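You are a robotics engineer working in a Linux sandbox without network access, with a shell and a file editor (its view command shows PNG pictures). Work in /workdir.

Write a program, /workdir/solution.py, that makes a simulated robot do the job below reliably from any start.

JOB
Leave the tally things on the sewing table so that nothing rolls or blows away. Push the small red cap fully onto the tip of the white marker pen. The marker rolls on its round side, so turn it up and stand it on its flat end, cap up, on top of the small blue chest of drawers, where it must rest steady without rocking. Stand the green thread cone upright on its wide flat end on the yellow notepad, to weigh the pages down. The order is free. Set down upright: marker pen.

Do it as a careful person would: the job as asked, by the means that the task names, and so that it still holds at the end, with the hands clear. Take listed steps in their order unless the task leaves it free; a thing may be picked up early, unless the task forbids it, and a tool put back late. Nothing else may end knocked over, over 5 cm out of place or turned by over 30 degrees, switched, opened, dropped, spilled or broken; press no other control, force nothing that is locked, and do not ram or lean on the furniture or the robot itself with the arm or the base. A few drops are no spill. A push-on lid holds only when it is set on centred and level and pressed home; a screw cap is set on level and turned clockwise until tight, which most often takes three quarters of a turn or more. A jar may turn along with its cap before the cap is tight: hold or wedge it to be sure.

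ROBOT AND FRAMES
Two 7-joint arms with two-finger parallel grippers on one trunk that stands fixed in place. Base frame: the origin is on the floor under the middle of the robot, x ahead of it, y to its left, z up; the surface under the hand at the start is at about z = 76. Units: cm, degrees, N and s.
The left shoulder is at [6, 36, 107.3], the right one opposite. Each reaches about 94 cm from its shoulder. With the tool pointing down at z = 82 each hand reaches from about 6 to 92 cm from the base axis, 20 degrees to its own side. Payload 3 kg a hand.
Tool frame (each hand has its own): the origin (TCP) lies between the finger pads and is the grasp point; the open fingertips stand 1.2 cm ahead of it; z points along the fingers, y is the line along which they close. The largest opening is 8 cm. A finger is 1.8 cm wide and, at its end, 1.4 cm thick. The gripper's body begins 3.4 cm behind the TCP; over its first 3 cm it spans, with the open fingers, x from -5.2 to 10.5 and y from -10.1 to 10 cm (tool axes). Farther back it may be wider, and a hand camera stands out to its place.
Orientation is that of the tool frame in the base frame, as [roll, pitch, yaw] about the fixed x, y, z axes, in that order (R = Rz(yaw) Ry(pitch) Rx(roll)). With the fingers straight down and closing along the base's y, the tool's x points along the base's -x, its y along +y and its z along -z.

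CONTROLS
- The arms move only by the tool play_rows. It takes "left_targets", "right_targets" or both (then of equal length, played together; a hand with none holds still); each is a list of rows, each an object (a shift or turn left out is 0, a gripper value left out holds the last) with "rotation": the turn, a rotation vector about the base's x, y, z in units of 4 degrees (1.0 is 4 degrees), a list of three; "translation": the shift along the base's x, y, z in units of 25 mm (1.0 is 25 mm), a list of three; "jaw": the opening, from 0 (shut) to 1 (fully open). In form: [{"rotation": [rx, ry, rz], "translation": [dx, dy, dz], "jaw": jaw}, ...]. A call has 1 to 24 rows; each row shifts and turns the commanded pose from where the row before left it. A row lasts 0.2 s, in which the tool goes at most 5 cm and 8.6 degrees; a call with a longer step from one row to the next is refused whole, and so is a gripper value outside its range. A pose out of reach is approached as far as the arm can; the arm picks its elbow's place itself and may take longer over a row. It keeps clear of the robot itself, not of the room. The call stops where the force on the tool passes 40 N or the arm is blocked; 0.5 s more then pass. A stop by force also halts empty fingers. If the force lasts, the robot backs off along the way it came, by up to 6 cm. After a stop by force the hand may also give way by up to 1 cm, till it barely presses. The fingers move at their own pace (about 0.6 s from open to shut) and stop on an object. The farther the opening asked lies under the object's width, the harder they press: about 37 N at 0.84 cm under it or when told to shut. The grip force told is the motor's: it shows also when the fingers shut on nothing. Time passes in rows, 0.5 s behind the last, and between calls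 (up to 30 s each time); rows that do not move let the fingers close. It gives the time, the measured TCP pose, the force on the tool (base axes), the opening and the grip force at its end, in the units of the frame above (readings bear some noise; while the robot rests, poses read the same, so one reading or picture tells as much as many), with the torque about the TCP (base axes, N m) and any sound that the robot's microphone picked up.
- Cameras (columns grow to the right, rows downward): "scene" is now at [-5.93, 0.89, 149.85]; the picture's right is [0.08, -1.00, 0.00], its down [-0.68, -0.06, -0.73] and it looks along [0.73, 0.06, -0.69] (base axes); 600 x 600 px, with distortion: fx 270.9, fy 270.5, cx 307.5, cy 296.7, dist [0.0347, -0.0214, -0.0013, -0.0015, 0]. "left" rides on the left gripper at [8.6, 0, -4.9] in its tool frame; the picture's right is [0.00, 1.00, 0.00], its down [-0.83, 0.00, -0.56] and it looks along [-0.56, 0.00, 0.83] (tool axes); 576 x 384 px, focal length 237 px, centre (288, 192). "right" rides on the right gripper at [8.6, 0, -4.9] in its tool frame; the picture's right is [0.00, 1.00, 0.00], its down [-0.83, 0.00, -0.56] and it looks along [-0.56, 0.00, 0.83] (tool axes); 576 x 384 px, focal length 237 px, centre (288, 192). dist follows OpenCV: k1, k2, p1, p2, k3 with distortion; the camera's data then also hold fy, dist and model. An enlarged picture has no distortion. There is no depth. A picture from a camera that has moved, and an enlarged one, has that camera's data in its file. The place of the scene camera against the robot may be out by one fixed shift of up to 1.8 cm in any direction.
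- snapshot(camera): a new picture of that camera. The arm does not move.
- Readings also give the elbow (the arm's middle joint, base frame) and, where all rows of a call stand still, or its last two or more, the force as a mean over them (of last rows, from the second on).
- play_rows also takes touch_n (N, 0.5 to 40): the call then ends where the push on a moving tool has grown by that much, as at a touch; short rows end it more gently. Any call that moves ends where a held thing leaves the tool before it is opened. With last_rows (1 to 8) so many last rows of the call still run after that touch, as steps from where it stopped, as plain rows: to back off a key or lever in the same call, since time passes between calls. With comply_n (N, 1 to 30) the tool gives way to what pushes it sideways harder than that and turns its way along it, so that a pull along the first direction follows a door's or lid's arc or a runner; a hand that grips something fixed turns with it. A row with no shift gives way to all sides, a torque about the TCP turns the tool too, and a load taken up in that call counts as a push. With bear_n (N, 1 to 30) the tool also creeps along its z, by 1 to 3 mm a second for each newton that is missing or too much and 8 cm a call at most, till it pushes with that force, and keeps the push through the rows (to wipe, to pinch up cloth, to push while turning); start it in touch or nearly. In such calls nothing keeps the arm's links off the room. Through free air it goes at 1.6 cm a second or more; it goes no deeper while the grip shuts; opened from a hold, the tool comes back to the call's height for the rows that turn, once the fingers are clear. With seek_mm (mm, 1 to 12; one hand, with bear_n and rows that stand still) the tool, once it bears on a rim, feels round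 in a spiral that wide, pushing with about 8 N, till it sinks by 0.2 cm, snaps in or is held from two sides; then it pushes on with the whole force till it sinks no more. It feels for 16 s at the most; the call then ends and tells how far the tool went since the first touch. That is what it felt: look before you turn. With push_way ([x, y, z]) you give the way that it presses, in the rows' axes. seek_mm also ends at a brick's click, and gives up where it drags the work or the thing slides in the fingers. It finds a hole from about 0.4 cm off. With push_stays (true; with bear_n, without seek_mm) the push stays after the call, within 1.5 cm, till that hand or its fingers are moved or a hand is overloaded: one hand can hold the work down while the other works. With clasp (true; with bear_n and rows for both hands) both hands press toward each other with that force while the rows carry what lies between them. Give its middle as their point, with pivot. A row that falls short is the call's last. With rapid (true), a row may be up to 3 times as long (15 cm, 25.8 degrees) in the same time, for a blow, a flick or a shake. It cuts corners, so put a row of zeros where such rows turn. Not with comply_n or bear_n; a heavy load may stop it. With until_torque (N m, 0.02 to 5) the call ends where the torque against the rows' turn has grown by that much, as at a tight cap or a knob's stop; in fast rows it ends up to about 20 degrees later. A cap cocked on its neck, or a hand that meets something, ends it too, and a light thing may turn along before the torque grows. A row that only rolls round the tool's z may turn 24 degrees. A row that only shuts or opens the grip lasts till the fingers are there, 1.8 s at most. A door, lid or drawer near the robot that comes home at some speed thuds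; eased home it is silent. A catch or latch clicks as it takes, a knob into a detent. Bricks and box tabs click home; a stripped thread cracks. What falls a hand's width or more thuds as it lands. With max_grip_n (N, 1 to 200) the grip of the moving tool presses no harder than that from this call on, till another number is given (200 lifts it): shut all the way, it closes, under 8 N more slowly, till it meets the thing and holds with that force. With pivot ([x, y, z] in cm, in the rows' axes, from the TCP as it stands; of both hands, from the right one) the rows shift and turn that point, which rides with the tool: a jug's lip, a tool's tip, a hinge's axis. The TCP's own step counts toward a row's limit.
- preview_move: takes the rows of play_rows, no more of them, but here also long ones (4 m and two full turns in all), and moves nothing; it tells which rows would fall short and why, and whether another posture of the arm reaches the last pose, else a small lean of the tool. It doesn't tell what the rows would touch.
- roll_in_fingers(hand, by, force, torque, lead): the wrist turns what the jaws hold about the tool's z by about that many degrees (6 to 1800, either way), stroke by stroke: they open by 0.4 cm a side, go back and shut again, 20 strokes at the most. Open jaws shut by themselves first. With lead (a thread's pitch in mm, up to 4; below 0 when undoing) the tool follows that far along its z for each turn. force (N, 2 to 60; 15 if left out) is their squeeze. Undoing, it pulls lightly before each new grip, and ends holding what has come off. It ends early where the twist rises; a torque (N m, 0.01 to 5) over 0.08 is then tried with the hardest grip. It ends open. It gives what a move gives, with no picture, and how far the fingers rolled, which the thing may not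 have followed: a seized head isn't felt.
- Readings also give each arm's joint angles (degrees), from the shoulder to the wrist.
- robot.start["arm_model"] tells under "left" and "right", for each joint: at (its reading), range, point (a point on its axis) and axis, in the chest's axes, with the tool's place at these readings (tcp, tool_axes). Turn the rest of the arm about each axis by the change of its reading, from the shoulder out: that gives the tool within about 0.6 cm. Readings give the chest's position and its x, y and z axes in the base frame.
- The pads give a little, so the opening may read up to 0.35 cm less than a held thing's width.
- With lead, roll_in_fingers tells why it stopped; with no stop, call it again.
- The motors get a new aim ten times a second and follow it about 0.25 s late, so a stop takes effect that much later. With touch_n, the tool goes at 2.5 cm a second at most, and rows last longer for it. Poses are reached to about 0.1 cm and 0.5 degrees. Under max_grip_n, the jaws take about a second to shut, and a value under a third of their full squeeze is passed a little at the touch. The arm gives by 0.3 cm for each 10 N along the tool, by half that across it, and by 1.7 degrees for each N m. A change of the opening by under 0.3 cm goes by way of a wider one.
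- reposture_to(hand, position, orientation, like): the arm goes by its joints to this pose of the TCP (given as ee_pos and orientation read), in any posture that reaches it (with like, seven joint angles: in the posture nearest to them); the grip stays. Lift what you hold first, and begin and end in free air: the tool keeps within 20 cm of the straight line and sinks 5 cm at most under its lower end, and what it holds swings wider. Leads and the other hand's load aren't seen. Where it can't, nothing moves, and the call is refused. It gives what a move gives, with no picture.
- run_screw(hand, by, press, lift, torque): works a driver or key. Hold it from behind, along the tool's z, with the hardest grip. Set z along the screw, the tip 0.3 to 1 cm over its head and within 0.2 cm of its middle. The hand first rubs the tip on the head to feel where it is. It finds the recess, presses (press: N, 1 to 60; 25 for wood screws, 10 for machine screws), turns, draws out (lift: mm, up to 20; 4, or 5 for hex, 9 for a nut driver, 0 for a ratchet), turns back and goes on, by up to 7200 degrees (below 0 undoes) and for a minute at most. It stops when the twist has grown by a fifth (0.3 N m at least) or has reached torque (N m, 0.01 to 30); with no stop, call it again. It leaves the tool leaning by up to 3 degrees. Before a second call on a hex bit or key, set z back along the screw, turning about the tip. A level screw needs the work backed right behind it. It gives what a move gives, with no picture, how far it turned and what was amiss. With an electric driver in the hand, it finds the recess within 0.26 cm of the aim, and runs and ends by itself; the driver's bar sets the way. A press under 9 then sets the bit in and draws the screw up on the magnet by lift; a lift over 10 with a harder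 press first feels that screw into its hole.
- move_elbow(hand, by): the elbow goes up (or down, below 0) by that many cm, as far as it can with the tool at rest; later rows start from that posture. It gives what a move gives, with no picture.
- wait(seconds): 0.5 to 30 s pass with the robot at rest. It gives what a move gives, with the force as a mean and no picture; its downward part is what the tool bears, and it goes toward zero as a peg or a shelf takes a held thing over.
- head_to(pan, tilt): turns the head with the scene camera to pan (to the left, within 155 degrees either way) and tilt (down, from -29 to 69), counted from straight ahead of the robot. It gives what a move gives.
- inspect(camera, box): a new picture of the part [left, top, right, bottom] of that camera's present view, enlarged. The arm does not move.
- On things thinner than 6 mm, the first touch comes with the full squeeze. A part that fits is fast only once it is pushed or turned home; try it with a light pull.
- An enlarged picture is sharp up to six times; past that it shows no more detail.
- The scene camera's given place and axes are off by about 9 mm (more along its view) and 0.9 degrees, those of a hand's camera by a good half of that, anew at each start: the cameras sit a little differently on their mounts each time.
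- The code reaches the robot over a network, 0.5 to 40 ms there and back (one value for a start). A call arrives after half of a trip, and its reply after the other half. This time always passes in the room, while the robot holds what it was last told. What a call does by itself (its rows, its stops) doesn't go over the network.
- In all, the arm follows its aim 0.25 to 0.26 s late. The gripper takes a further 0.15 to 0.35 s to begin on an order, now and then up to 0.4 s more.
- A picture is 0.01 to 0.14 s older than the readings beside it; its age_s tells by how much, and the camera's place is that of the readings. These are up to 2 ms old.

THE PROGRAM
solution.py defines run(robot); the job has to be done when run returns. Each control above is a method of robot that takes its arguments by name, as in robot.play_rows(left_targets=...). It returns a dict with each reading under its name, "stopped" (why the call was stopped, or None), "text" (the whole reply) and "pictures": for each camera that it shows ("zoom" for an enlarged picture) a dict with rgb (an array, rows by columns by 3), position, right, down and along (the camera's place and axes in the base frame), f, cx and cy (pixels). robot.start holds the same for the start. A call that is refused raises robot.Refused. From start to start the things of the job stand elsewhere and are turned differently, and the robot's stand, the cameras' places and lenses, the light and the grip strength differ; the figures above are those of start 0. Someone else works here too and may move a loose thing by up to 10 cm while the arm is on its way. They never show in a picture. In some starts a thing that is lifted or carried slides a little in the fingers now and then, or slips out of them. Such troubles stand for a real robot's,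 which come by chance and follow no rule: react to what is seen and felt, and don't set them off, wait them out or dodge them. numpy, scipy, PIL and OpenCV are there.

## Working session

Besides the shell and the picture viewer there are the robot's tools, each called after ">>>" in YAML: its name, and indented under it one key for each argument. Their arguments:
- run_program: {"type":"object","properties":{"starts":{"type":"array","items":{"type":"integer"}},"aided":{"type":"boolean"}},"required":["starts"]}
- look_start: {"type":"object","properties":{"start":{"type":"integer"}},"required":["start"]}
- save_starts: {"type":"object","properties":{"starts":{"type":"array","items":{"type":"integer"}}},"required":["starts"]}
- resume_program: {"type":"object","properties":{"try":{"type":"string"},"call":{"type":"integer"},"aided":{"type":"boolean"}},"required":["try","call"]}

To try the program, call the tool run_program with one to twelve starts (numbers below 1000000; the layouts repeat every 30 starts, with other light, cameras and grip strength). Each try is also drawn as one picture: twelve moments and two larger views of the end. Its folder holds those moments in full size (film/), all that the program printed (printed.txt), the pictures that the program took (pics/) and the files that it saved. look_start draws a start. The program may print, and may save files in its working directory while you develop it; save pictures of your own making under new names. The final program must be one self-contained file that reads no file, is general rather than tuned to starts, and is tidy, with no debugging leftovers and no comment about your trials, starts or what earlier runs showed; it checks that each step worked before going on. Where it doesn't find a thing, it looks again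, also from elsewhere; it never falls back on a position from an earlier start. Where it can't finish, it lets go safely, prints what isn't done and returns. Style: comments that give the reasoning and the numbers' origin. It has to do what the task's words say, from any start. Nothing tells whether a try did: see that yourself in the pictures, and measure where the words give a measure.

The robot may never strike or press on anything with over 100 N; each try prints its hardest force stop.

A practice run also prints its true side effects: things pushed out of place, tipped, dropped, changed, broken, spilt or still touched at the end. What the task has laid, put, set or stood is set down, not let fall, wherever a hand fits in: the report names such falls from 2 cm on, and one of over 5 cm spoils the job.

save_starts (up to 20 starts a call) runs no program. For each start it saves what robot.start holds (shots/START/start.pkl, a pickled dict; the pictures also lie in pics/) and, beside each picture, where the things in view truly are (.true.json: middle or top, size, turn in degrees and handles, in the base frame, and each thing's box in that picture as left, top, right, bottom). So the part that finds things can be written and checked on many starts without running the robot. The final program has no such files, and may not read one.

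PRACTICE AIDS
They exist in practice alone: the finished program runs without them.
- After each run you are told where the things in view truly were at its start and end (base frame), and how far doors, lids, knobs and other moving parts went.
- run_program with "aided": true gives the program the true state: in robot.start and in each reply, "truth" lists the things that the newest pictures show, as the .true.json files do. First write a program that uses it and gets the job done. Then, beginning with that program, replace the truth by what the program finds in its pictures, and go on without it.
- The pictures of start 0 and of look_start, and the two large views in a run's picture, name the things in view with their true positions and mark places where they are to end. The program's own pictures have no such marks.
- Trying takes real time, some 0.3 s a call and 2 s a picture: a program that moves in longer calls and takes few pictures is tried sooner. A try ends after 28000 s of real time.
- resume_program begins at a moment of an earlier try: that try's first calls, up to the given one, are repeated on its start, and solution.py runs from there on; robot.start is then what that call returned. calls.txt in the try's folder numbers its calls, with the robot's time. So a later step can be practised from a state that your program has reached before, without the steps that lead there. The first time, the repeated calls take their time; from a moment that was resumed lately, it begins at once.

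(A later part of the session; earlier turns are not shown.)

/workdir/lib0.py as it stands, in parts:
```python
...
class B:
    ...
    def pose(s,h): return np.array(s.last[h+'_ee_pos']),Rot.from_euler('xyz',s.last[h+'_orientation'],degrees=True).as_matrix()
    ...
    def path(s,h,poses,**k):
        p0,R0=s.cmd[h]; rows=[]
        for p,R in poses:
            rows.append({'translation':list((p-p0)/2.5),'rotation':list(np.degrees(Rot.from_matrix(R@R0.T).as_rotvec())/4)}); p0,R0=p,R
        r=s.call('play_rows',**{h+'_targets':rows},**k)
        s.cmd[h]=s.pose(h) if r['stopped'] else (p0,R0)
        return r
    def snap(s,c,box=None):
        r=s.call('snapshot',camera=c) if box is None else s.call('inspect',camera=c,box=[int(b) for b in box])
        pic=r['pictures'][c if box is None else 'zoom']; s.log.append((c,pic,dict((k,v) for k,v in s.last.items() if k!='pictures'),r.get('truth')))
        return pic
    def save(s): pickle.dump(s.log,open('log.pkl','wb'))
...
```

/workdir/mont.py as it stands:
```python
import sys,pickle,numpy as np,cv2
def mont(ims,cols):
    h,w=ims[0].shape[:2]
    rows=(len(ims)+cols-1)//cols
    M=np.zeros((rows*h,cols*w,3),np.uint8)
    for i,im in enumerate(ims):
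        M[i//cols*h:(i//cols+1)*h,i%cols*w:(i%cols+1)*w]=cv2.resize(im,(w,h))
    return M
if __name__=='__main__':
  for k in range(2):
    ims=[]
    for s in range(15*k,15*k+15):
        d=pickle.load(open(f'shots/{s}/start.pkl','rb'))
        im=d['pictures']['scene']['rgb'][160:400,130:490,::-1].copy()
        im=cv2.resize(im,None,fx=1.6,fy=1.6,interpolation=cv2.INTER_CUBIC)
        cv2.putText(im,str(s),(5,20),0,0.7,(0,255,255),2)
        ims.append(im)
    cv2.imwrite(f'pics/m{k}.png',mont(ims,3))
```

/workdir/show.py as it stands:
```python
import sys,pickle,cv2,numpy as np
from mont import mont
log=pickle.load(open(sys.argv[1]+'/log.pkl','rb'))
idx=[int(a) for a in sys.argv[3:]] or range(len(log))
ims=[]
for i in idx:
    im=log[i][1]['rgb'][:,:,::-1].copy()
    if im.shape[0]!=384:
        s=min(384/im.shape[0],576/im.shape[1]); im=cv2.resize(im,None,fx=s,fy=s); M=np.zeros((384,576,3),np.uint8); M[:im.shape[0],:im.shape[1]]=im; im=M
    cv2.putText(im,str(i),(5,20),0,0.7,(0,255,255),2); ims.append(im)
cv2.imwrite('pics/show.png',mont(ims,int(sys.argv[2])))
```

View /workdir/pics/show.png

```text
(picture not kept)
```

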